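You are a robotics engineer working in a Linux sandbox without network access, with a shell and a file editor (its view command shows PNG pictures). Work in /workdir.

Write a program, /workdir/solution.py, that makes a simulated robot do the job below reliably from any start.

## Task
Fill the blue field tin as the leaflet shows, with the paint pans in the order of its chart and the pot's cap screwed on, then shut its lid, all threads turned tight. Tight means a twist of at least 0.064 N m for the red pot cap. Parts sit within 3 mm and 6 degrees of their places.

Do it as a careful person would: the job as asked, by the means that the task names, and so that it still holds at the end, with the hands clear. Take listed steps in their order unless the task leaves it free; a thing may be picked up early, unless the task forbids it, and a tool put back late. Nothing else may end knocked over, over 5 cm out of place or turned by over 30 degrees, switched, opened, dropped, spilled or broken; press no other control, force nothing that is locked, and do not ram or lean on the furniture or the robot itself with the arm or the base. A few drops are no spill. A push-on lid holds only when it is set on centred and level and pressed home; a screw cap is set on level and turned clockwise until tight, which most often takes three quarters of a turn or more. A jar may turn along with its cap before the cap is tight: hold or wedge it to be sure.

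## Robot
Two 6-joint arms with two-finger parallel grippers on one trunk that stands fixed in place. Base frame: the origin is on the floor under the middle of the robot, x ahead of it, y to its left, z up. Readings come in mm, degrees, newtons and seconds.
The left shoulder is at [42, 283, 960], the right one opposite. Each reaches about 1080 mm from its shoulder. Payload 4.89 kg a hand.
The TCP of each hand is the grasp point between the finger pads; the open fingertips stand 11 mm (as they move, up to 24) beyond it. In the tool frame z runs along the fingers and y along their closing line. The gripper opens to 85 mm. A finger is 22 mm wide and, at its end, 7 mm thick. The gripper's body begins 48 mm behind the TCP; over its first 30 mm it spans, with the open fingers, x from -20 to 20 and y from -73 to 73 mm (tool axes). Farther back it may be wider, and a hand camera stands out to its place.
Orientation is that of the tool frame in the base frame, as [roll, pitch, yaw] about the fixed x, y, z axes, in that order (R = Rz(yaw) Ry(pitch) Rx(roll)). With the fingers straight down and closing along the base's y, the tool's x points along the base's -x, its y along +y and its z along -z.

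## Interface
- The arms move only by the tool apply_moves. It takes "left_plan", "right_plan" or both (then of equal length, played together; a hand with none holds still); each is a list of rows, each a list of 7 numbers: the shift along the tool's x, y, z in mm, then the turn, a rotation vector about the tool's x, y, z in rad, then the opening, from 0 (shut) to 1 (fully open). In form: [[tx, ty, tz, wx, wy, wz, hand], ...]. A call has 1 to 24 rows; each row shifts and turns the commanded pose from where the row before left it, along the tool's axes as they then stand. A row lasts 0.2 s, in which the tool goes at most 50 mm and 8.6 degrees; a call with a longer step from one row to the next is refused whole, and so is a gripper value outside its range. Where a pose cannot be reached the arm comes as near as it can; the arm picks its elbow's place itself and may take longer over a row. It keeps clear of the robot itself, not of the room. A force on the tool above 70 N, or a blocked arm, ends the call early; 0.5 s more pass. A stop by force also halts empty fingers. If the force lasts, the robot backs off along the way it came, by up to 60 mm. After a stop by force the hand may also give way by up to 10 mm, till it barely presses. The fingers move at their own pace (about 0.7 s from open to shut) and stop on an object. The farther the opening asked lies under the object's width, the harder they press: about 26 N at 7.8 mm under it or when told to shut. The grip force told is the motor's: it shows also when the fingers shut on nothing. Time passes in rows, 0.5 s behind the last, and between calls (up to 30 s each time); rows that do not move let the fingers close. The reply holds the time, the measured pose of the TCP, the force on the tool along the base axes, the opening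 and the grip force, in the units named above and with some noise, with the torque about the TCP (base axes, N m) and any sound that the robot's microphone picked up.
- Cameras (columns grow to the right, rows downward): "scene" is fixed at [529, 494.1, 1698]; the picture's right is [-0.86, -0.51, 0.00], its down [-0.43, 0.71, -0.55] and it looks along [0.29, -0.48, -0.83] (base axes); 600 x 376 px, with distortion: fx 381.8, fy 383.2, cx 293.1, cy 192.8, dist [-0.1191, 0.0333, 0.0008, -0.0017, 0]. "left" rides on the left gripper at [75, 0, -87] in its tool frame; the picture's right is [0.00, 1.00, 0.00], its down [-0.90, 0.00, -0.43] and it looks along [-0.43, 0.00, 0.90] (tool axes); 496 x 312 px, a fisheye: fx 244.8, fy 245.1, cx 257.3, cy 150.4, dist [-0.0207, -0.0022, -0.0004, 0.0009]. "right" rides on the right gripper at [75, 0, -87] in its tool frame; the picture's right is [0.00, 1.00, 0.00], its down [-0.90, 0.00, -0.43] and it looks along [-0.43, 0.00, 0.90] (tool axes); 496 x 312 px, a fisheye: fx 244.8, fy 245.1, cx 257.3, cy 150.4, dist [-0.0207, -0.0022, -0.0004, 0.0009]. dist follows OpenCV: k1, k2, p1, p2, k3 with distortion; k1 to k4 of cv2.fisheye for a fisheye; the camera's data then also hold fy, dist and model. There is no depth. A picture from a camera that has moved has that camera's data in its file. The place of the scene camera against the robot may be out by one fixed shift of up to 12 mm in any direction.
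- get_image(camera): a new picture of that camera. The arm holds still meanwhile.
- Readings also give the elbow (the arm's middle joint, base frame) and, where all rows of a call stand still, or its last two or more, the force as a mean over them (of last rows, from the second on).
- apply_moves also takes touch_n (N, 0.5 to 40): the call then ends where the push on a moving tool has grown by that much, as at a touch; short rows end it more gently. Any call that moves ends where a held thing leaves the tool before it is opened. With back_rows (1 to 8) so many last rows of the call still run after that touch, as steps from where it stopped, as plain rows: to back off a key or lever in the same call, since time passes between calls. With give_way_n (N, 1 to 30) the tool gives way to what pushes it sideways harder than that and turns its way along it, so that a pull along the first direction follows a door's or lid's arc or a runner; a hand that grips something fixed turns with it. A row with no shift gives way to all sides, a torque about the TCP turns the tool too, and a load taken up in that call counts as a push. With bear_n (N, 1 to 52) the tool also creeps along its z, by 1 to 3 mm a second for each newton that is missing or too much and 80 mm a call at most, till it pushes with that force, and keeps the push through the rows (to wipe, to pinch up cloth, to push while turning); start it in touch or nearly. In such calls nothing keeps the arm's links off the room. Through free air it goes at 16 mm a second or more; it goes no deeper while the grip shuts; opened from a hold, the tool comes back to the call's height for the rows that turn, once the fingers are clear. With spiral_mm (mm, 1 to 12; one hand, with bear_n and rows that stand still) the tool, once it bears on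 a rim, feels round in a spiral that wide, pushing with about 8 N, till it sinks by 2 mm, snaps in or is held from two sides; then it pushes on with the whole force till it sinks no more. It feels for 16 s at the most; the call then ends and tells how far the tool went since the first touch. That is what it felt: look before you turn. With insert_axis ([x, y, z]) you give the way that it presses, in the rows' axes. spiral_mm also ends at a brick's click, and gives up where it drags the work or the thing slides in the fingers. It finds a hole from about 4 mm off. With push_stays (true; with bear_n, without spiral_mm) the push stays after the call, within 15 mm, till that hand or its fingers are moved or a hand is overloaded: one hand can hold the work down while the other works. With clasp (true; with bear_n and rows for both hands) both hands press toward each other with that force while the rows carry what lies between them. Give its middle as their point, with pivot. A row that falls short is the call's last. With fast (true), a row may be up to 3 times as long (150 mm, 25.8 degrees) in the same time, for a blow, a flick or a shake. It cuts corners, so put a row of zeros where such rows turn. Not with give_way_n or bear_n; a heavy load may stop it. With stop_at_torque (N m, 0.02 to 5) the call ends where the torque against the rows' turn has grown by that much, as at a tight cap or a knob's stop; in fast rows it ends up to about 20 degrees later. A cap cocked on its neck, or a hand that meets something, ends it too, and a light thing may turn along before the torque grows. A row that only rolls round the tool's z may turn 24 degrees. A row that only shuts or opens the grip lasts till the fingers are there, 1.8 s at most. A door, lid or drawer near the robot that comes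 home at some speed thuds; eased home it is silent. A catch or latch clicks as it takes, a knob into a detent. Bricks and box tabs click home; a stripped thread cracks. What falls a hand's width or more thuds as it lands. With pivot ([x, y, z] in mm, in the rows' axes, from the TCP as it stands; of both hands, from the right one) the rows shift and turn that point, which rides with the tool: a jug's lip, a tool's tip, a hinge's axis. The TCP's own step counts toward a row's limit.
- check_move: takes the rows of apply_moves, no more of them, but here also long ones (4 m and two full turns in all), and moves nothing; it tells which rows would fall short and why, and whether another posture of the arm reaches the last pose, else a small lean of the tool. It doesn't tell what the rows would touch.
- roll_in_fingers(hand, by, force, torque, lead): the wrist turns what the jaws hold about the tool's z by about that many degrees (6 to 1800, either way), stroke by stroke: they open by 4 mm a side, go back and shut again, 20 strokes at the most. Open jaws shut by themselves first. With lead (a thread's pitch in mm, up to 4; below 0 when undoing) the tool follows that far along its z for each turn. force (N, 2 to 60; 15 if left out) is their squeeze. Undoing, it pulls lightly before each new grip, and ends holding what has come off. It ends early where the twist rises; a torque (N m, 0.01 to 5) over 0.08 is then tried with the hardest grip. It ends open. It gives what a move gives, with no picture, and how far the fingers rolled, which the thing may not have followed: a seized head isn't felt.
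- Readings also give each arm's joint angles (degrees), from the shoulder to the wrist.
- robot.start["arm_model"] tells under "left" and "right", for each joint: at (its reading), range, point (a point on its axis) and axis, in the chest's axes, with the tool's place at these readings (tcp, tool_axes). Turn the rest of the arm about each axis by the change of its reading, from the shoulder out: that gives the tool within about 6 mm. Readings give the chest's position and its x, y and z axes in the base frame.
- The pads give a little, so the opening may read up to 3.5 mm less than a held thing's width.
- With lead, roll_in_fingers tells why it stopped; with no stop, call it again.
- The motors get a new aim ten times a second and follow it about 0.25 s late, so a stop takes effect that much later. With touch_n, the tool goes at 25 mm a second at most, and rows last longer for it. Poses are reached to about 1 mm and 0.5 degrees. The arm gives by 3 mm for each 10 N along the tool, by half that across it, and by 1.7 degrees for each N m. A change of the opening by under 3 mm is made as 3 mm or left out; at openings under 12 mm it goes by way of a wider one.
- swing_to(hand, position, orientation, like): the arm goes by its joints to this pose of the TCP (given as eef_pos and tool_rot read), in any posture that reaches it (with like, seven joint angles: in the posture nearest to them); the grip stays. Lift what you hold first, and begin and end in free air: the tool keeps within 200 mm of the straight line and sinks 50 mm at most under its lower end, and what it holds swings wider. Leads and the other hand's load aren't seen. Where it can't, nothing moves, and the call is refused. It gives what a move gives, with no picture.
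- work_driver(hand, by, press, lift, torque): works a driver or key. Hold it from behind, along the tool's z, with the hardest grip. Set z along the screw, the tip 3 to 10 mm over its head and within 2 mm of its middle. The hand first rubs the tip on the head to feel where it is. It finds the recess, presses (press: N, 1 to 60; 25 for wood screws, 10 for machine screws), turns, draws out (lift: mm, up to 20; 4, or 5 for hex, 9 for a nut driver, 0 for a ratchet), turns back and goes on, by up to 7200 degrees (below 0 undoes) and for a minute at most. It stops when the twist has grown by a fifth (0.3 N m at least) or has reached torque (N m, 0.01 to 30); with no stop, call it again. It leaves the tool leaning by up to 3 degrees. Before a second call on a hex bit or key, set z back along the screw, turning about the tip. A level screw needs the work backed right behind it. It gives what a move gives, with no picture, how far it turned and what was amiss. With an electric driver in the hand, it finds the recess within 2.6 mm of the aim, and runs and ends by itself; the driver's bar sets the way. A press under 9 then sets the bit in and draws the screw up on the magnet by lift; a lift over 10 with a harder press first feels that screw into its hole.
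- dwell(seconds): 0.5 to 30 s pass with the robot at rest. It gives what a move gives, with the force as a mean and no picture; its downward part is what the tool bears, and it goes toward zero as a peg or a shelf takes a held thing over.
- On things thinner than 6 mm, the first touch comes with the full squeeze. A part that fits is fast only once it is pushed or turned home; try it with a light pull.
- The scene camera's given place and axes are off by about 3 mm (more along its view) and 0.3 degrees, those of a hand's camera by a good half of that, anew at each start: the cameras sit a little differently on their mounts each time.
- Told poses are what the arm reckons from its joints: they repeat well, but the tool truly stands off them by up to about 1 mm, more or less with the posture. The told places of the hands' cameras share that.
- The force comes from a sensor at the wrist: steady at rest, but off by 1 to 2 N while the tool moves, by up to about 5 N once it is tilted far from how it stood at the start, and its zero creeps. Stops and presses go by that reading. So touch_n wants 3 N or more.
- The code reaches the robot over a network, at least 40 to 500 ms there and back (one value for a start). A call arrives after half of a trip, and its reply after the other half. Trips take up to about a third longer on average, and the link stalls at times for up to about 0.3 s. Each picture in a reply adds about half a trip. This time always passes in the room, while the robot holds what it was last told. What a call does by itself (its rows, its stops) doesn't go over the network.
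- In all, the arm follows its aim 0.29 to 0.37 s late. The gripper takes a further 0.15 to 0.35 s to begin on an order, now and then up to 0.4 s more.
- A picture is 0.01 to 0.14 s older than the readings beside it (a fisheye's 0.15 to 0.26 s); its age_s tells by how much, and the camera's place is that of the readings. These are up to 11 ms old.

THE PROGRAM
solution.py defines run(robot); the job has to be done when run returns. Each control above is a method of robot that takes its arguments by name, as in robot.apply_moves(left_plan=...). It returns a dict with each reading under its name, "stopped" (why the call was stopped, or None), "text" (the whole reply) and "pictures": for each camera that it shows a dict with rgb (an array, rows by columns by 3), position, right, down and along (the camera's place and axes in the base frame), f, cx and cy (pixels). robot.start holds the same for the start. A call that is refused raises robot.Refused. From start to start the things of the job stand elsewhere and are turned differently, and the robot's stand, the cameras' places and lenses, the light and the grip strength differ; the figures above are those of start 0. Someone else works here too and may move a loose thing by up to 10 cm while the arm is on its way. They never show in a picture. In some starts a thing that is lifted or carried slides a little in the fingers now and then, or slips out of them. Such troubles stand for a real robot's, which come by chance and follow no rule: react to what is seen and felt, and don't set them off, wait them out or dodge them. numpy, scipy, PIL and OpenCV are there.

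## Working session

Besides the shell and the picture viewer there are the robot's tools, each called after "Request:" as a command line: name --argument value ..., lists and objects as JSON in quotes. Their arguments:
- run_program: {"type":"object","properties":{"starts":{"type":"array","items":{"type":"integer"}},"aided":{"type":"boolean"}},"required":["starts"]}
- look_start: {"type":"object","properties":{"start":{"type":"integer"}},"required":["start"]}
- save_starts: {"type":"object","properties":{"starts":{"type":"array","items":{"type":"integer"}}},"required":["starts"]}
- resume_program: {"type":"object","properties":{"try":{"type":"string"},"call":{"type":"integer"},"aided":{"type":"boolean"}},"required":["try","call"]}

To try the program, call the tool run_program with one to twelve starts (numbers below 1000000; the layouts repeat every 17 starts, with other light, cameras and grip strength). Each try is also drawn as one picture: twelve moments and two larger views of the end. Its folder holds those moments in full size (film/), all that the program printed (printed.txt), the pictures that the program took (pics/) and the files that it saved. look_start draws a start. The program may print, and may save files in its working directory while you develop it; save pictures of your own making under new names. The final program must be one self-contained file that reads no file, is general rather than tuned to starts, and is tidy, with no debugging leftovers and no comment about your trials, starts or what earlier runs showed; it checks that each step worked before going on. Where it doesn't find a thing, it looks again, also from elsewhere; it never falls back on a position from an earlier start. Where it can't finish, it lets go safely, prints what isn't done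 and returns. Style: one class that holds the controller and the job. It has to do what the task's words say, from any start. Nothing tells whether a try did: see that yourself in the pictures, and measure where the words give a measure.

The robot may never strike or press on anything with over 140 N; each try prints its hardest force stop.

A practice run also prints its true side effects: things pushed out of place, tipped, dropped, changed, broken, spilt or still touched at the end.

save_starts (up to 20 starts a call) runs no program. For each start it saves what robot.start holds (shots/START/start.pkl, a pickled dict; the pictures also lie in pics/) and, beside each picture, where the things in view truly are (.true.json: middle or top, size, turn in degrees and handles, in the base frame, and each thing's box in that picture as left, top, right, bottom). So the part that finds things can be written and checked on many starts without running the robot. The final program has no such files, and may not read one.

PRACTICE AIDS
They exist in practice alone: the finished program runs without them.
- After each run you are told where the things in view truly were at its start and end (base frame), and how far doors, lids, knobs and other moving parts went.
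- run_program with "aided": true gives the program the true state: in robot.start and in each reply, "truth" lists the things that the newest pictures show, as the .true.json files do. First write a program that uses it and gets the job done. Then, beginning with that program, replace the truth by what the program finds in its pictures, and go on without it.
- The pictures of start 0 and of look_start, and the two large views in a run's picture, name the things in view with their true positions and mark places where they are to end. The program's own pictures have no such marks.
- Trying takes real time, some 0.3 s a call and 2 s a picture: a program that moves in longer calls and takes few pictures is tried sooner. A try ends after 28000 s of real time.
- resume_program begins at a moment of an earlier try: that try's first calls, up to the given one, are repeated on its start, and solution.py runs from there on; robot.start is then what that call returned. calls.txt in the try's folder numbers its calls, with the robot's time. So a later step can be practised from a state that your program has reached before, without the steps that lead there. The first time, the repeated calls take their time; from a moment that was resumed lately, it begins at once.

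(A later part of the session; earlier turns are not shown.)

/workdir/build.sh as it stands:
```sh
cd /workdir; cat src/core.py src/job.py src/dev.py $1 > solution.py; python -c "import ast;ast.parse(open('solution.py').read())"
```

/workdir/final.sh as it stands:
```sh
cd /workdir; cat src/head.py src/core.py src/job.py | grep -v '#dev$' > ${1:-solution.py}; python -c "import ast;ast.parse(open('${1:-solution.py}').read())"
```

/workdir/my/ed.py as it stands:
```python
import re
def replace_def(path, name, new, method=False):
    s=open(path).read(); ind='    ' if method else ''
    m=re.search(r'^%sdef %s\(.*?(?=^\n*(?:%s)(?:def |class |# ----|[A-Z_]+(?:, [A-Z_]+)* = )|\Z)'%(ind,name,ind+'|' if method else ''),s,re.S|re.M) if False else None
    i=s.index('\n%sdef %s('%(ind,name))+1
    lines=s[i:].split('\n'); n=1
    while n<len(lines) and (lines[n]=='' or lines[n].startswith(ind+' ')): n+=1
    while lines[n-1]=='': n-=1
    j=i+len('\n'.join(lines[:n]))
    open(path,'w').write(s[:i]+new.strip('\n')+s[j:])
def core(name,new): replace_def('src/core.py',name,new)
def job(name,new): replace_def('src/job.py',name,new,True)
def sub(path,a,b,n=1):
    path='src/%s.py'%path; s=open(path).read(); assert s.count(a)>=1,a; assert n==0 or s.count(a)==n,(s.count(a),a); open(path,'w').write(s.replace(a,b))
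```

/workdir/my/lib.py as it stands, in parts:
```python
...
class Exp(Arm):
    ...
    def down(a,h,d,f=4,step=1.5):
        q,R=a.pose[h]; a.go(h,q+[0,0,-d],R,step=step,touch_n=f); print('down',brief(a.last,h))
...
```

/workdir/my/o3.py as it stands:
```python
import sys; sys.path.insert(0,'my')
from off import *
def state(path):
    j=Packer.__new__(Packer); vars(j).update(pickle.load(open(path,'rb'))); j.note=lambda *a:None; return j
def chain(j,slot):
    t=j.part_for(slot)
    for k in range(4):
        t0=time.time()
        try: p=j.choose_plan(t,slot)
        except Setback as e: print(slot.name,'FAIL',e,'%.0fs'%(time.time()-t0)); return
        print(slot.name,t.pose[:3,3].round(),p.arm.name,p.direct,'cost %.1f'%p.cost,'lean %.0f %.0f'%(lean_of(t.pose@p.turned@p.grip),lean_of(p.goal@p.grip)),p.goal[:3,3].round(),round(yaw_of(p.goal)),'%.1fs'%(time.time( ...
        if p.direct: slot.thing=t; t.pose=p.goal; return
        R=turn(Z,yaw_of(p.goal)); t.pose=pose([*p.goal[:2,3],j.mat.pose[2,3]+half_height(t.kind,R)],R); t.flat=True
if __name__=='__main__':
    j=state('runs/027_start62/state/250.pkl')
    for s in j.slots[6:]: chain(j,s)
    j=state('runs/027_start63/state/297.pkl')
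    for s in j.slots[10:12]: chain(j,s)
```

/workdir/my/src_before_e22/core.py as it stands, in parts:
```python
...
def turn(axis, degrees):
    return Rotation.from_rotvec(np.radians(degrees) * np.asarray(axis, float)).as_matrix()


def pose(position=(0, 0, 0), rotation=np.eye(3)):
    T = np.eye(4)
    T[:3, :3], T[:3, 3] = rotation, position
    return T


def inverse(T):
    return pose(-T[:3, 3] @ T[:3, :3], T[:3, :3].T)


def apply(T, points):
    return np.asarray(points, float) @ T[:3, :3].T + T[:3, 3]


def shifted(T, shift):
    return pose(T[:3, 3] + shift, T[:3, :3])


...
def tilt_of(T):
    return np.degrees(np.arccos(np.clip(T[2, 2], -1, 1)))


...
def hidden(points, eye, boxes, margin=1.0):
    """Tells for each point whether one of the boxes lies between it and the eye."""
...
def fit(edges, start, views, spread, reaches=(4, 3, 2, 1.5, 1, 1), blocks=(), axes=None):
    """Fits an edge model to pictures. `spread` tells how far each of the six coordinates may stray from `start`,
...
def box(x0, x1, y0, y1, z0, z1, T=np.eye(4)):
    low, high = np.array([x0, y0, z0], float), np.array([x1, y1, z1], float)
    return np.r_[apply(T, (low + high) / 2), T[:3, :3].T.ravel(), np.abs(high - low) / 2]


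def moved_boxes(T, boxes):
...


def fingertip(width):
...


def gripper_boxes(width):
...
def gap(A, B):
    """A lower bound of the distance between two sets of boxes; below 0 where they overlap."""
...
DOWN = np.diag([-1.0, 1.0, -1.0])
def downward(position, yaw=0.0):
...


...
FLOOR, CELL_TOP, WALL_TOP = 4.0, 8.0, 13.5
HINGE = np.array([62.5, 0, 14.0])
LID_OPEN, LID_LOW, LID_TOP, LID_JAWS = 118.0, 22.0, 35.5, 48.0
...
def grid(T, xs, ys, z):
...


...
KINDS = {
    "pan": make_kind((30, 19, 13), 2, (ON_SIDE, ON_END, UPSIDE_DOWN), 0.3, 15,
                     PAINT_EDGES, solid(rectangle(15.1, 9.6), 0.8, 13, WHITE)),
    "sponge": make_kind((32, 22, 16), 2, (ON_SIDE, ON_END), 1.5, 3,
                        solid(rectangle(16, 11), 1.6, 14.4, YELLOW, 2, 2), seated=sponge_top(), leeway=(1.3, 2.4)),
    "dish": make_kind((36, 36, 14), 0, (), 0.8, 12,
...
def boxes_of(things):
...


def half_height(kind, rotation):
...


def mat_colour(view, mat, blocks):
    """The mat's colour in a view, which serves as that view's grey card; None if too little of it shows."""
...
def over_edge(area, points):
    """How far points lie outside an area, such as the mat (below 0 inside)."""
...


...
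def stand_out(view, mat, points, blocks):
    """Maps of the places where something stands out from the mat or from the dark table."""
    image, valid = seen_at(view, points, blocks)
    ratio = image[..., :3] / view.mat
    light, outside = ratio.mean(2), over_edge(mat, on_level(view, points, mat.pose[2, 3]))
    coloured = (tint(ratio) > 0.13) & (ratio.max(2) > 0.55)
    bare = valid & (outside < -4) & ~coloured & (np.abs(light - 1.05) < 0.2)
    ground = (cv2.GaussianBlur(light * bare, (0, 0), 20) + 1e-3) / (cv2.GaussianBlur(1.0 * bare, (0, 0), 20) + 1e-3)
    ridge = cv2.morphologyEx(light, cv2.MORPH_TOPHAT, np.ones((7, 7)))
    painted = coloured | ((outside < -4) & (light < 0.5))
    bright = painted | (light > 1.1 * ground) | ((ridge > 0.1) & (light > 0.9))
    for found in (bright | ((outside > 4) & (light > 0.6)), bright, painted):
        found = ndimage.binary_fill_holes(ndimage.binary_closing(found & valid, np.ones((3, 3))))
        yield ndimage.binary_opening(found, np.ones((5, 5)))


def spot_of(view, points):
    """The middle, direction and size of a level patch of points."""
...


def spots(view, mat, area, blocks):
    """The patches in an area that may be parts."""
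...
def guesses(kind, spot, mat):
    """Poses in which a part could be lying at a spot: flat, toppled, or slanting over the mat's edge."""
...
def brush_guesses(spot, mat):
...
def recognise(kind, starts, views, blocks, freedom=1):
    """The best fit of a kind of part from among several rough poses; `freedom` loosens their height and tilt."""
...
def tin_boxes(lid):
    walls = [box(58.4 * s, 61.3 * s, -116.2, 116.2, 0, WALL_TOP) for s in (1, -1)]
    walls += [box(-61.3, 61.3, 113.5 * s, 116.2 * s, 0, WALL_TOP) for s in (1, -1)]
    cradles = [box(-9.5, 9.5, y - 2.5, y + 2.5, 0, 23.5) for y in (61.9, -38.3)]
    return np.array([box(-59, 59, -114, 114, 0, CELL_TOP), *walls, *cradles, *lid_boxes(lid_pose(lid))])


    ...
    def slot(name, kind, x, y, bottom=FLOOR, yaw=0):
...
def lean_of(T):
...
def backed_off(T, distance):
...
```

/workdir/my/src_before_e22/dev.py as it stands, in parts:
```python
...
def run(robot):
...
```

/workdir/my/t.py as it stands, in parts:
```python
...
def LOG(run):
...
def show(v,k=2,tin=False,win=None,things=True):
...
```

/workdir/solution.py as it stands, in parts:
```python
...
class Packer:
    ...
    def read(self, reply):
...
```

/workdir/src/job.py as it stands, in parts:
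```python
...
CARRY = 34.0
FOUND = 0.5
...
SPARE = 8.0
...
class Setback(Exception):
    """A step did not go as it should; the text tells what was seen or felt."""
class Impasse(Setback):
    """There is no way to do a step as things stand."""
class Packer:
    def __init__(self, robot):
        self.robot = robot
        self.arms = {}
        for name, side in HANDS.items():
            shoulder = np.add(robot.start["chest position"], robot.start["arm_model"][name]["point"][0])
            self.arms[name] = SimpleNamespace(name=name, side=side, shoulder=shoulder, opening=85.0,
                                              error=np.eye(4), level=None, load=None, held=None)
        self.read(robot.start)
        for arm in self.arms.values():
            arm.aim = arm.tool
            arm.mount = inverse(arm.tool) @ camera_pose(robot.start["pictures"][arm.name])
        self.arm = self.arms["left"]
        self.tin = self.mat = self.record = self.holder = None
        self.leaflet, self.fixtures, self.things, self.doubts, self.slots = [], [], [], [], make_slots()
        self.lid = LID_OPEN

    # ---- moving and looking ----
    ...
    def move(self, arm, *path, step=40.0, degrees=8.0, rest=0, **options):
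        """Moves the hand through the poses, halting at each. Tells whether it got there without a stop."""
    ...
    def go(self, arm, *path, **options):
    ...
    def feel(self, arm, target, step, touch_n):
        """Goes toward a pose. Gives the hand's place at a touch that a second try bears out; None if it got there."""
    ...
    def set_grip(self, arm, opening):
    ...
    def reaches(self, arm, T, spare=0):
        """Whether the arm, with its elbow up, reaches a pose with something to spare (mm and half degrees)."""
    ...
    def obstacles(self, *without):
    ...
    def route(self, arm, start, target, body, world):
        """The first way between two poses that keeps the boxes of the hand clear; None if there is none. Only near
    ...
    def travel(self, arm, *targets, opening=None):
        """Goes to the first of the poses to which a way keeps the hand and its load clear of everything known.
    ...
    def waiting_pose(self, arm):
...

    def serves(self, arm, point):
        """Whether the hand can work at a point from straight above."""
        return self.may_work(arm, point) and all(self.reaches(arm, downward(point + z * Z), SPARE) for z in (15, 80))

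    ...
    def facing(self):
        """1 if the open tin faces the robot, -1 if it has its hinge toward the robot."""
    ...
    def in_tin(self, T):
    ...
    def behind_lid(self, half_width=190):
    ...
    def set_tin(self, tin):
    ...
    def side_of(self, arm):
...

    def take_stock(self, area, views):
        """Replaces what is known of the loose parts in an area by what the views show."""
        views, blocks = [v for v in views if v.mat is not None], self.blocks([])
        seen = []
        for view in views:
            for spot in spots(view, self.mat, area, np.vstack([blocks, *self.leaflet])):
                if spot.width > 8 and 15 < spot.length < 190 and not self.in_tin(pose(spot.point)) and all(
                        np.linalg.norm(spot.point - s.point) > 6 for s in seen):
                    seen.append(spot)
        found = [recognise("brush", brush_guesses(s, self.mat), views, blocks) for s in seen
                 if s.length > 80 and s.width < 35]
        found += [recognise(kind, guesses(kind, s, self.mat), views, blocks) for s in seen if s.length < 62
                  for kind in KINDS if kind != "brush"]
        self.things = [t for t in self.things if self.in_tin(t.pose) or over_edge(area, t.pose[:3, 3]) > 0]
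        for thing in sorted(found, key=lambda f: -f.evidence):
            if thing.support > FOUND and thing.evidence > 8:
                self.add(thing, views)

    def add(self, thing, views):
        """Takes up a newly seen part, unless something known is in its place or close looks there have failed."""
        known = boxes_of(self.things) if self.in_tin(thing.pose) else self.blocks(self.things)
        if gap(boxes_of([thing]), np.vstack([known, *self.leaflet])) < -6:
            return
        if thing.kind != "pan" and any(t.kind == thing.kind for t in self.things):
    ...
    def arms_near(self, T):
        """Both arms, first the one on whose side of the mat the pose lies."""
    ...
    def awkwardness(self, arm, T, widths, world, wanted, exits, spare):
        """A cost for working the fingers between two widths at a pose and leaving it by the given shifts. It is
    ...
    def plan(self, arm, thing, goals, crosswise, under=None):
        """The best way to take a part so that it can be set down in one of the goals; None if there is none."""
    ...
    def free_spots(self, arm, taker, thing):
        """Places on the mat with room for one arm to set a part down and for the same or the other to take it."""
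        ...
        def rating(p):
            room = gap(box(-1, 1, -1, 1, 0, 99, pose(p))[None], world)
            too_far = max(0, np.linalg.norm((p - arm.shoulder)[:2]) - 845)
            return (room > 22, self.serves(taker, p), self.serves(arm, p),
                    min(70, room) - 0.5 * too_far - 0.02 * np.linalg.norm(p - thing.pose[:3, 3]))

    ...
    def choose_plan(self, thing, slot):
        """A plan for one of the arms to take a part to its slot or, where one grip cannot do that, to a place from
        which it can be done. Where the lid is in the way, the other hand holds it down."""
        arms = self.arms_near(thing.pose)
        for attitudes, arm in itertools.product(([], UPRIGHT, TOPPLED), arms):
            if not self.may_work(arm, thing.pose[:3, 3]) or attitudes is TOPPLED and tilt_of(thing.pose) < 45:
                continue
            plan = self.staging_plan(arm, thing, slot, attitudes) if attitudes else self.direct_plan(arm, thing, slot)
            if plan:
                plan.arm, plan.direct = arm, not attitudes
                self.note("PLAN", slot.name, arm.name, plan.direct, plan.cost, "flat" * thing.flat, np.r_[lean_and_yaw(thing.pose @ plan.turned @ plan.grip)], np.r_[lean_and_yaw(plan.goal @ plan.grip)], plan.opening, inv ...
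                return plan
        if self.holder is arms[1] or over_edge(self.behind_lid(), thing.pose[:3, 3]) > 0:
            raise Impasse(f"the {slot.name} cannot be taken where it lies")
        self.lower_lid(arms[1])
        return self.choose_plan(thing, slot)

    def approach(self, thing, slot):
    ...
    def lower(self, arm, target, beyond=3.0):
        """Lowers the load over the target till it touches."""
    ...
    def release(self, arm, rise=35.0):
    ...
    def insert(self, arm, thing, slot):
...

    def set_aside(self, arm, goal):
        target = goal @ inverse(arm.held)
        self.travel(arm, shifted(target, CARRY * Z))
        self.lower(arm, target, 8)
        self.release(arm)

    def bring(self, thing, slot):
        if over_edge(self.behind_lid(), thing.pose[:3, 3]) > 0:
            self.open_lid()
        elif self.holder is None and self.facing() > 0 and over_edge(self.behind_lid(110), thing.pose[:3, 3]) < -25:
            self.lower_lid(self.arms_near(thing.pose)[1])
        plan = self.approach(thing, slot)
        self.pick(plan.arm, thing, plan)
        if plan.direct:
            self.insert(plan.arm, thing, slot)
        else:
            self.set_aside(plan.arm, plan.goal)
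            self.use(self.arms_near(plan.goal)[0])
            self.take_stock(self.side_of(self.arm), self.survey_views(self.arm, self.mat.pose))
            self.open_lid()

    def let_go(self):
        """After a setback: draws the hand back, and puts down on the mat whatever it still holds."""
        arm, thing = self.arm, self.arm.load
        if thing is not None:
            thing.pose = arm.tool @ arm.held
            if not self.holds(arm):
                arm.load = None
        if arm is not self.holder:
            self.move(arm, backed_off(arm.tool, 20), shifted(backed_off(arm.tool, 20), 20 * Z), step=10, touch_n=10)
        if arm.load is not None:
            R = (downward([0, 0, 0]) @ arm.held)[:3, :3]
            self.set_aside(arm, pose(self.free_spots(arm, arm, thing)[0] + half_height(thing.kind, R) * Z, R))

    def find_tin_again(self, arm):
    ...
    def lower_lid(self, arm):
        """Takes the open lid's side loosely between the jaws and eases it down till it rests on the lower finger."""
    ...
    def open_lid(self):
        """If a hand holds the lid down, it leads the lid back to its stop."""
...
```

View /workdir/pics/a3.png

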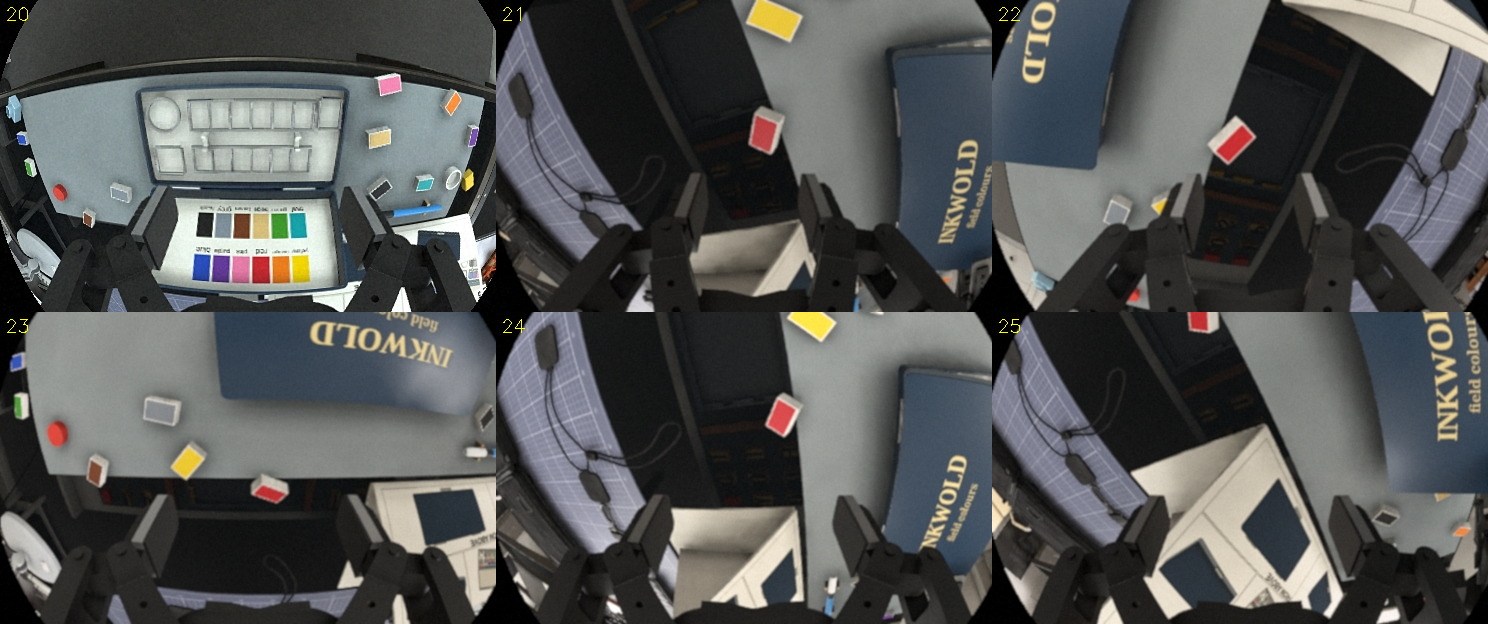

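```bash
cd /workdir; cat > my/o19.py <<'E'
import sys; sys.path.insert(0,'my')
from t import *
import glob
from o3 import state
L=LOG('runs/036_start142'); j=state(sorted(glob.glob('runs/036_start142/state/*'),key=lambda s:int(s.split('/')[-1][:-4]))[0])
j.tin=L[17].l['tin']; j.things=[]
views=L[14:17]; print([v.tool[:3,3].round() for v in L[13:19]])
views=L[15:18] if 0 else views
views=[v for v in L[13:18] if v.tool[1,3]<-100 and v.tool[2,3]>900]
print(len(views))
blocks=j.blocks([])
for v in views:
    v.mat=mat_colour(v,j.mat,blocks)
for v in views:
    for s in spots(v,j.mat,j.side_of(j.arms['right']),blocks):
        if np.linalg.norm(s.point[:2]-[867,-109])<25:
            f=recognise('pan',guesses('pan',s,j.mat),views,blocks)
            print(s.point.round(),round(s.length),round(s.width),f.pose[:3,3].round(),tilt_of(f.pose).round(),round(f.support,2),round(f.evidence,1))
for v in views:
    f=fit(KINDS['pan'].edges,pose([868.5,-109,764],turn(Z,137)),[v],[3,3,1,1,1,5],blocks=blocks); print(f.support,f.evidence,f.pose[:3,3])
E
python my/o19.py
```

```text
[array([716.,  35., 834.]), array([772.,  56., 923.]), array([ 748., -155.,  934.]), array([ 748., -325.,  933.]), array([ 807., -239.,  933.]), array([701.,  24., 843.])]
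3
[ 872. -108.  764.] 36 24 [ 867. -109.  767.] 6.0 0.47 5.6
[ 872. -108.  764.] 36 24 [ 867. -109.  767.] 6.0 0.47 5.6
[ 872. -109.  764.] 35 24 [ 867. -109.  767.] 6.0 0.47 5.2
[ 873. -104.  764.] 34 27 [ 867. -109.  767.] 6.0 0.47 5.2
[ 872. -104.  764.] 34 27 [ 867. -109.  767.] 6.0 0.47 5.9
[ 873. -104.  764.] 33 27 [ 867. -110.  767.] 5.0 0.47 4.6
[ 871. -105.  764.] 33 24 [ 867. -110.  767.] 4.0 0.45 -0.4
[ 871. -105.  764.] 33 24 [ 867. -110.  767.] 4.0 0.45 -0.4
[ 871. -105.  764.] 33 24 [ 867. -110.  767.] 4.0 0.45 -0.4
0.5060351293600569 5.155231901125226 [ 869.1 -109.   764.1]
0.36683212726338565 -7.651444291768518 [ 870.4 -107.9  764.2]
0.4572003065865758 0.6624282059649702 [ 868.1 -107.5  764. ]
```

```bash
cd /workdir; cp -r src my/src_before_e23; cat > my/e23.py <<'E'
import sys; sys.path.insert(0,'my')
from ed import *
core('spots','''
def spots(view, mat, area, blocks, known):
    """The patches in and just round an area that may be parts, without what the boxes `known` account for."""
    points = grid(area.pose, *(np.arange(-h, h, 1.25) for h in area.half + 25), 6)
    free = ~hidden(points, view.camera[:3, 3], known)
    for found in stand_out(view, mat, points, blocks):
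        labels, count = ndimage.label(ndimage.binary_opening(found & free, np.ones((5, 5))))
        for k in range(1, count + 1):
            yield spot_of(view, points[labels == k])
''')
sub('core','''        found = ndimage.binary_fill_holes(ndimage.binary_closing(found & valid, np.ones((3, 3))))
        yield ndimage.binary_opening(found, np.ones((5, 5)))
''','''        yield ndimage.binary_fill_holes(ndimage.binary_closing(found & valid, np.ones((3, 3))))
''')
job('take_stock','''
    def take_stock(self, area, views):
        """Replaces what is known of the loose parts in an area by what the views show. A second round, with the
        parts found so far left out, finds those that touch them."""
        views, seen = [v for v in views if v.mat is not None], []
        self.things = [t for t in self.things if self.in_tin(t.pose) or over_edge(area, t.pose[:3, 3]) > 0]
        for _ in range(2):
            loose, new = [t for t in self.things if not self.in_tin(t.pose)], []
            for view in views:
                for spot in spots(view, self.mat, area, np.vstack([self.blocks([]), *self.leaflet]), boxes_of(loose)):
                    if spot.width > 8 and 15 < spot.length < 190 and not self.in_tin(pose(spot.point)) and all(
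                            np.linalg.norm(spot.point - s.point) > 6 for s in seen + new):
                        new.append(spot)
            seen, blocks = seen + new, self.blocks(loose)
            found = [recognise("brush", brush_guesses(s, self.mat), views, blocks) for s in new
                     if s.length > 80 and s.width < 35]
            found += [recognise(kind, guesses(kind, s, self.mat), views, blocks) for s in new if s.length < 62
                      for kind in KINDS if kind != "brush"]
            self.note("round", len(new))  #dev
            for thing in sorted(found, key=lambda f: -f.evidence):
                if thing.support > FOUND and thing.evidence > 8:
                    self.add(thing, views)
''')
job('set_aside','''
    def set_aside(self, arm, goal, grip):
        """Puts the load down. Where that cannot be done as the load is held, the hand keeps to the planned grip."""
        self.travel(arm, *(shifted(goal @ hold, CARRY * Z) for hold in (inverse(arm.held), grip)))
        self.lower(arm, shifted(arm.aim, -CARRY * Z), 8)
        self.release(arm)
''')
sub('job','self.set_aside(plan.arm, plan.goal)','self.set_aside(plan.arm, plan.goal, plan.grip)')
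sub('job','''            self.set_aside(arm, pose(self.free_spots(arm, arm, thing)[0] + half_height(thing.kind, R) * Z, R))
''','''            spot = self.free_spots(arm, arm, thing)[0]
            self.set_aside(arm, pose(spot + half_height(thing.kind, R) * Z, R), inverse(arm.held))
''')
sub('core','''    cradles = [box(-9.5, 9.5, y - 2.5, y + 2.5, 0, 23.5) for y in (61.9, -38.3)]''','''    cradles = [box(-9.5, 9.5, y - 2.5, y + 2.5, 0, 23.5) for y in CRADLES]''')
sub('core','''HINGE = np''','''CRADLES = (61.9, -38.3)
HINGE = np''')
sub('job','''        if self.holder is arms[1] or over_edge(self.behind_lid(), thing.pose[:3, 3]) > 0:
            raise Impasse(f"the {slot.name} cannot be taken where it lies")
        self.lower_lid(arms[1])
        return self.choose_plan(thing, slot)
''','''        if self.holder is not arms[1] and over_edge(self.behind_lid(), thing.pose[:3, 3]) <= 0:
            self.lower_lid(arms[1])
        elif any(self.serves(arm, apply(self.tin, slot.pose[:3, 3])) for arm in arms) or not self.draw_tin():
            raise Impasse(f"no way is found to bring the {slot.name} to its place")
        return self.choose_plan(thing, slot)

    def draw_tin(self):
        """Slides the tin toward the robot by a cradle of the brush, once only and as far as there is room. Tells
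        whether it did."""
        self.open_lid()
        loose = boxes_of([t for t in self.things if not self.in_tin(t.pose)])
        pulls = [-d * X for d in (40, 30, 20) if gap(shifted_tin(d), loose) > 5]
        return False
''') if 0 else None
E
python my/e23.py && sh build.sh; cat > my/o20.py <<'E'
import sys; sys.path.insert(0,'my')
import glob,re,time
from t import LOG
from o3 import *
def test(run,N,area=None,keep=False):
    L=LOG(run); j=state(sorted(glob.glob(run+'/state/*'),key=lambda s:int(s.split('/')[-1][:-4]))[0])
    l=L[N-1].l; j.tin=l['tin']; j.mat=l['mat'] or j.mat; j.lid=l.get('lid',118); j.things=[]; j.doubts=[]
    views=L[N-3:N]
    for v in views: v.mat=mat_colour(v,j.mat,j.blocks([]))
    arm=j.arms_near(views[1].tool)[0]; j.mat.pose[2,3]=j.tin[2,3]
    j.note=lambda *a:print('  ',*[np.round(x,2) if not isinstance(x,str) else x for x in a])
    t0=time.time(); print(run,N,arm.name); j.take_stock(j.behind_lid() if area else j.side_of(arm),views); print('   %.0f s'%(time.time()-t0))
if __name__=='__main__':
    test('runs/036_start142',36); test('runs/036_start142',25,1); test('runs/036_start142',43)
E
python my/o20.py
```

```text
Traceback (most recent call last):
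  File "/workdir/my/o20.py", line 14, in <module>
    test('runs/036_start142',36); test('runs/036_start142',25,1); test('runs/036_start142',43)
    ~~~~^^^^^^^^^^^^^^^^^^^^^^^^
  File "/workdir/my/o20.py", line 6, in test
    L=LOG(run); j=state(sorted(glob.glob(run+'/state/*'),key=lambda s:int(s.split('/')[-1][:-4]))[0])
TypeError: 'list' object is not callable
```

```bash
cd /workdir; sed -i 's/^from t import LOG$//; s/^from o3 import \*$/from o3 import *\nfrom t import LOG/' my/o20.py; python my/o20.py
```

```text
runs/036_start142 36 right
   round 18
   found pot [ -61.42 -385.98    9.12] 14.04 0.69
   found pan [  52.35 -398.16   -1.52] 0.0 0.66
   found pan [  -5.69 -388.22   -1.51] 0.0 0.63
   found pan [ 142.22 -266.3     6.49] 0.0 0.6
   found cap [  94.98 -318.95    5.99] 0.0 0.81
   found pan [  80.92 -172.35    6.5 ] 0.0 0.52
   found pan [164.32 -76.92   8.09] 38.55 0.61
   found pan [  76.07 -204.22    6.5 ] 0.0 0.45
   round 1
   10 s
runs/036_start142 25 right
   round 10
   found pan [161.71 -77.87   4.17] 22.63 0.73
   found pan [ 129.6  -154.03    6.49] 0.0 0.74
   found pan [  80.47 -174.01    6.49] 0.0 0.84
   found pan [ 70.61 187.89   6.51] 0.0 0.6
   round 0
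   5 s
runs/036_start142 43 right
   round 12
   found pan [ 142.92 -265.43    6.5 ] 0.0 0.66
   found pan [  -4.45 -388.36   -1.51] 0.01 0.65
   found cap [  95.96 -318.85    5.98] 0.0 0.85
   found pan [  77.32 -202.26    6.49] 0.0 0.58
   found pan [  53.52 -397.51   -1.52] 0.0 0.65
   found pan [164.26 -77.92   4.08] 23.62 0.62
   found pot [ -60.2  -386.4     9.25] 14.67 0.77
   round 1
   found pan [  82.42 -171.44    6.5 ] 0.0 0.66
   8 s
```

```bash
cd /workdir; cat src/dev.py | sed -n 1,39p; cat > my/o21.py <<'E'
import sys; sys.path.insert(0,'my')
import glob,re,time
from o3 import *
from t import LOG
from multiprocessing import Pool
def test(run):
    notes=[l for l in open(run+'/notes.txt') if ' found ' in l]; N=int(notes[0].split()[2][1:]); old=sum(l.split()[2]=='p%d'%N for l in notes)
    L=LOG(run); j=state(sorted(glob.glob(run+'/state/*'),key=lambda s:int(s.split('/')[-1][:-4]))[0])
    j.tin=L[N+1].l['tin']; j.lid=118; j.things=[]; j.doubts=[]; j.holder=None
    out=[]; j.note=lambda *a:out.append(a)
    for name,arm in j.arms.items():
        views=[v for v in L[:N+1] if np.allclose(v.l['mount'],arm.mount)][-3:]
        for v in views: v.mat=mat_colour(v,j.mat,j.blocks([]))
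        j.mat.pose[2,3]=arm.level; j.take_stock(j.side_of(arm),views)
    return run[-12:],old,len(j.things),''.join('|%d '%a[1] if a[0]=='round' else a[1][0] for a in out), round(min(t.support for t in j.things),2)
with Pool(2) as P:
    for r in P.imap(test,sorted(glob.glob('runs/036*')+glob.glob('runs/034*'))): print(*r,flush=True)
E
timeout 570 python my/o21.py
```

```text
import pickle, time, os, traceback
np.set_printoptions(precision=1, suppress=True, linewidth=200)
T0 = time.time(); LOG = []; OUT = []; CALLS = [0]
def _note(self, *a):
    OUT.append('%4d %5.0f ' % (CALLS[0], self.reply.get('clock', 0)) + 'p%-3d ' % (len(LOG) - 1) + ' '.join('%.2f' % x if isinstance(x, float) else str(x).replace('array', '').replace('np.float64', '') for x in a))
def _log(self, arm, picture):
    LOG.append(dict(pic=picture, h=arm.name, w=arm.width, error=arm.error, mount=arm.mount, tool=arm.tool, call=CALLS[0], truth=self.robot.truth, tin=self.tin, held=arm.held if arm.load else None,
                    things=[(t.kind, t.pose, t is arm.load) for t in self.things], mat=self.mat, lid=self.lid))
def _save(self, name):
    os.makedirs('state', exist_ok=True)
    for a in self.arms.values(): a.chart = None
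    pickle.dump({k: v for k, v in vars(self).items() if k != 'robot'}, open('state/%d.pkl' % CALLS[0], 'wb')); self.note('SAVED', name)
Packer.note, Packer.log, Packer.save = _note, _log, _save
class Spy:
    def __init__(s, r): s.r = r; s.start = r.start; s.Refused = r.Refused; s.truth = None
    def __getattr__(s, n):
        f = getattr(s.r, n)
        def g(**k):
            r = f(**k); CALLS[0] += 1; s.truth = r.get('truth')
            if r.get('stopped') and 'as much as was asked' not in r['stopped'] or 'sound' in r['text'].lower() or 'heard' in r['text'].lower(): OUT.append('%4d      REPLY %s' % (CALLS[0], ' | '.join(l for l in r['text'].split('\n') if not l.startswith(('left_', 'right_', 'chest', 'clock')))[:400]))
            return r
        return g
def run(robot):
    spy = Spy(robot)
    try:
        if RESUME:
            job = Packer.__new__(Packer); vars(job).update(pickle.load(open(RESUME[0], 'rb'))); job.robot = spy; CALLS[0] = RESUME[1]
            RESUME[2](job)
        else:
            job = Packer(spy); job.run()
        robot.get_image(camera='scene')
    except Exception:
        OUT.append(traceback.format_exc()); print(traceback.format_exc()[-600:])
    finally:
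        pickle.dump(LOG, open('log.pkl', 'wb')); open('notes.txt', 'w').write('\n'.join(OUT) + '\n')
        print('real %.0f s, %d calls, %d pictures' % (time.time() - T0, CALLS[0], len(LOG)))
RESUME = None
034_start103 17 17 |31 bdpppppps|0 |12 pppppppc|0  0.66
034_start110 17 17 |24 bppppppds|0 |11 pppppppc|0  0.67
034_start117 17 17 |32 pbpppdpsp|1 |11 pppppppc|1  0.63
034_start131 17 17 |30 bpdppppsp|2 |11 pppppppc|1  0.59
034_start132 17 17 |29 bppppdpps|1 |12 pppppppc|0  0.67
034_start133 17 17 |28 bppdpppps|0 |12 pppppppc|0  0.69
034_start134 17 17 |29 pppdppbps|1 |10 pppppppc|1  0.69
034_start135 17 17 |26 bpdppppps|0 |11 pppppppc|0  0.71
034_start136 17 17 |30 bpppppdps|0 |12 pppppppc|0  0.69
034_start137 17 17 |26 bdpppppps|0 |13 pppppppc|1  0.72
034_start138 17 17 |27 ppppbdpps|1 |11 pppppppc|1  0.68
034_start147 17 17 |27 bdppppspp|1 |14 pppppppc|0  0.67
036_start139 16 16 |32 bpppppdps|1 |12 pppcppp|2  0.59
036_start140 17 17 |28 bpppdsppp|0 |12 ppppppcp|0  0.68
036_start141 17 17 |33 bpppppdps|0 |11 ppppppcp|0  0.66
036_start142 16 16 |34 bpppdppps|1 |13 ppppcpp|1  0.57
036_start143 17 17 |28 bppdpppps|1 |11 pppcpppp|0  0.58
036_start144 17 17 |24 bpppppdps|0 |11 pppppppc|0  0.74
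036_start145 17 17 |32 bpdppppps|0 |9 pppppcpp|1  0.57
036_start146 17 17 |28 bppdpsppp|1 |12 pppppcpp|0  0.67
036_start148 17 17 |24 bppdpppsp|1 |13 pppppppc|1  0.66
036_start149 17 17 |28 bppppdpps|1 |14 pppppppc|0  0.6
036_start164 17 17 |24 bppdppspp|1 |12 ppcppppp|0  0.56
036_start181 17 17 |25 pppbpdpsp|1 |12 pppppppc|0  0.64
```

```bash
cd /workdir; cat > my/o22.py <<'E'
import sys; sys.path.insert(0,'my')
from o3 import *
for f in ('runs/036_start148/state/218.pkl','runs/036_start181/state/403.pkl'):
    j=state(f); a=j.arms['right']; print(a.shoulder,j.tin[:3,3])
    for z,sp in ((0,0),(48,0),(48,8),(80,8),(110,8)):
        print(z,sp,max(d for d in range(700,1000) if j.reaches(a,downward([a.shoulder[0]+d,a.shoulder[1],j.tin[2,3]+z]),sp)))
    for s in j.slots:
        p=apply(j.tin,s.pose[:3,3]); print(s.name,[(round(np.linalg.norm((p-a.shoulder)[:2])),bool(j.serves(a,p))) for a in j.arms.values()])
E
python my/o22.py
```

```text
[  60.  -420.1  959.9] [863.9  62.1 757.8]
0 0 920
48 0 916
48 8 908
80 8 904
110 8 899
paint pan 1 [(873, True), (993, False)]
paint pan 2 [(883, True), (982, False)]
paint pan 3 [(893, True), (972, False)]
paint pan 4 [(903, False), (962, False)]
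paint pan 5 [(914, False), (953, False)]
paint pan 6 [(926, False), (944, False)]
paint pan 7 [(824, True), (946, False)]
paint pan 8 [(834, True), (935, False)]
paint pan 9 [(845, True), (924, False)]
paint pan 10 [(856, True), (914, False)]
paint pan 11 [(868, True), (904, False)]
paint pan 12 [(880, True), (894, True)]
sponge [(809, True), (959, False)]
dish [(901, True), (875, True)]
pot [(950, False), (930, False)]
cap [(950, False), (930, False)]
brush [(874, True), (943, False)]
[  60.1 -419.9  960.1] [865.7 -15.6 758.2]
0 0 920
48 0 916
48 8 908
80 8 904
110 8 899
paint pan 1 [(927, False), (847, True)]
paint pan 2 [(915, False), (857, True)]
paint pan 3 [(903, False), (867, True)]
paint pan 4 [(892, True), (877, True)]
paint pan 5 [(882, True), (888, True)]
paint pan 6 [(872, True), (899, True)]
paint pan 7 [(973, False), (897, True)]
paint pan 8 [(962, False), (906, False)]
paint pan 9 [(951, False), (915, False)]
paint pan 10 [(940, False), (925, False)]
paint pan 11 [(930, False), (935, False)]
paint pan 12 [(921, False), (946, False)]
sponge [(991, False), (888, True)]
dish [(906, False), (970, False)]
pot [(852, True), (920, False)]
cap [(852, True), (920, False)]
brush [(921, False), (896, True)]
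```

```bash
cd /workdir; cat > my/e24.py <<'E'
import sys; sys.path.insert(0,'my')
from ed import *
sub('job','''            too_far = max(0, np.linalg.norm((p - arm.shoulder)[:2]) - 845)
''','')
sub('job','0.5 * too_far -','0.7 * self.too_far(arm, p) -')
sub('job','''    def serves(self, arm, point):''','''    def too_far(self, arm, point):
        """By how much a point on the mat is too far for the hand to stand upright over it."""
        return max(0, np.linalg.norm((point - arm.shoulder)[:2]) - 900)

    def serves(self, arm, point):''')
sub('job','''    def bring(self, thing, slot):
''','''    def draw_tin(self):
        """Slides the tin a little toward the robot by one of the brush's cradles, if there is room for that."""
        arm, y = min(itertools.product(self.arms.values(), CRADLES),
                     key=lambda pair: self.too_far(pair[0], apply(self.tin, pair[1] * Y)))
        self.find_tin_again(arm)
        tips = self.tin @ pose([0, y, 19], turn(Z, 90 - 90 * self.facing()))
        holds = (backed_off(tips @ pose(rotation=turn(Y, -lean) @ DOWN), fingertip(5)) for lean in (0, 4, 8, 12))
        holds = [T for T in holds if self.awkwardness(arm, T, (9, 25), self.obstacles(), 0, [45 * Z], SPARE) < np.inf]
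        loose = boxes_of([t for t in self.things if not self.in_tin(t.pose)])
        pulls = [d for d in (38, 25) if gap(moved_boxes(shifted(self.tin, -d * X), tin_boxes(self.lid)), loose) > 5]
        self.note("draw", arm.name, y, [lean_of(T) for T in holds], pulls)  #dev
        if holds and pulls:
            self.travel(arm, shifted(holds[0], 45 * Z), opening=25)
            if self.feel(arm, holds[0], 5, 6) is not None:
                raise Setback("the fingers meet something on their way to the cradle")
            self.set_grip(arm, 0)
            self.drawn = True
            self.note("cradle", arm.width, arm.force)  #dev
            self.move(arm, shifted(holds[0], -pulls[0] * X), step=4, touch_n=20)
            self.note("drawn", arm.width, arm.force, arm.torque)  #dev
            self.set_grip(arm, 25)
            self.set_tin(shifted(self.tin, (arm.tool[0, 3] - holds[0][0, 3]) * X))
            self.go(arm, shifted(arm.aim, 45 * Z), step=10)
            self.find_tin_again(arm)

    def bring(self, thing, slot):
        if not self.drawn and all(self.too_far(arm, apply(self.tin, slot.pose[:3, 3])) for arm in self.arms.values()):
            self.draw_tin()
''')
sub('job','        self.lid = LID_OPEN\n','        self.lid, self.drawn = LID_OPEN, False\n')
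E
python my/e24.py && sh build.sh; cat > my/o23.py <<'E'
import sys; sys.path.insert(0,'my')
from o3 import *
for f,dx in (('runs/036_start148/state/218.pkl',0),('runs/036_start148/state/218.pkl',15),('runs/036_start181/state/223.pkl',0),('runs/036_start181/state/223.pkl',14)):
    j=state(f); j.drawn=False; j.set_tin(shifted(j.tin,dx*X)); j.note=lambda *a:print(*a); j.find_tin_again=lambda a:None
    def tr(a,T,**k): print('route',[p[:3,3].round() for p in j.route(a,j.waiting_pose(a),T,gripper_boxes(25),j.obstacles())]); raise Setback('')
    j.travel=tr
    try: j.draw_tin()
    except Setback: pass
E
python my/o23.py
```

```text
draw left 61.9 [np.float64(0.002373559375472482), np.float64(3.9976717370001844), np.float64(7.997671723642095), np.float64(11.997671719162009)] [38, 25]
route [array([858., 124., 846.])]
draw left 61.9 [np.float64(0.002373559375472482), np.float64(3.9976717370001844), np.float64(7.997671723642095), np.float64(11.997671719162009)] [38, 25]
route [array([873., 124., 846.])]
draw left -38.3 [np.float64(0.007166728354820756), np.float64(3.9929076588826633), np.float64(7.992907592314925)] [38, 25]
route [array([ 891.,  439., 1007.]), array([865.,  23., 846.])]
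draw right 61.9 [np.float64(0.007166728354820756), np.float64(3.9929076588826633), np.float64(7.992907592314925)] [38, 25]
route [array([878., -77., 846.])]
```

```bash
cd /workdir; sh final.sh /tmp/final_check.py; awk 'length>120' /tmp/final_check.py | head; python -m pyflakes /tmp/final_check.py 2>&1 | head; sh build.sh; python -c "import ast;ast.parse(open('solution.py').read())"
```

```text
python3.13: No module named pyflakes
```

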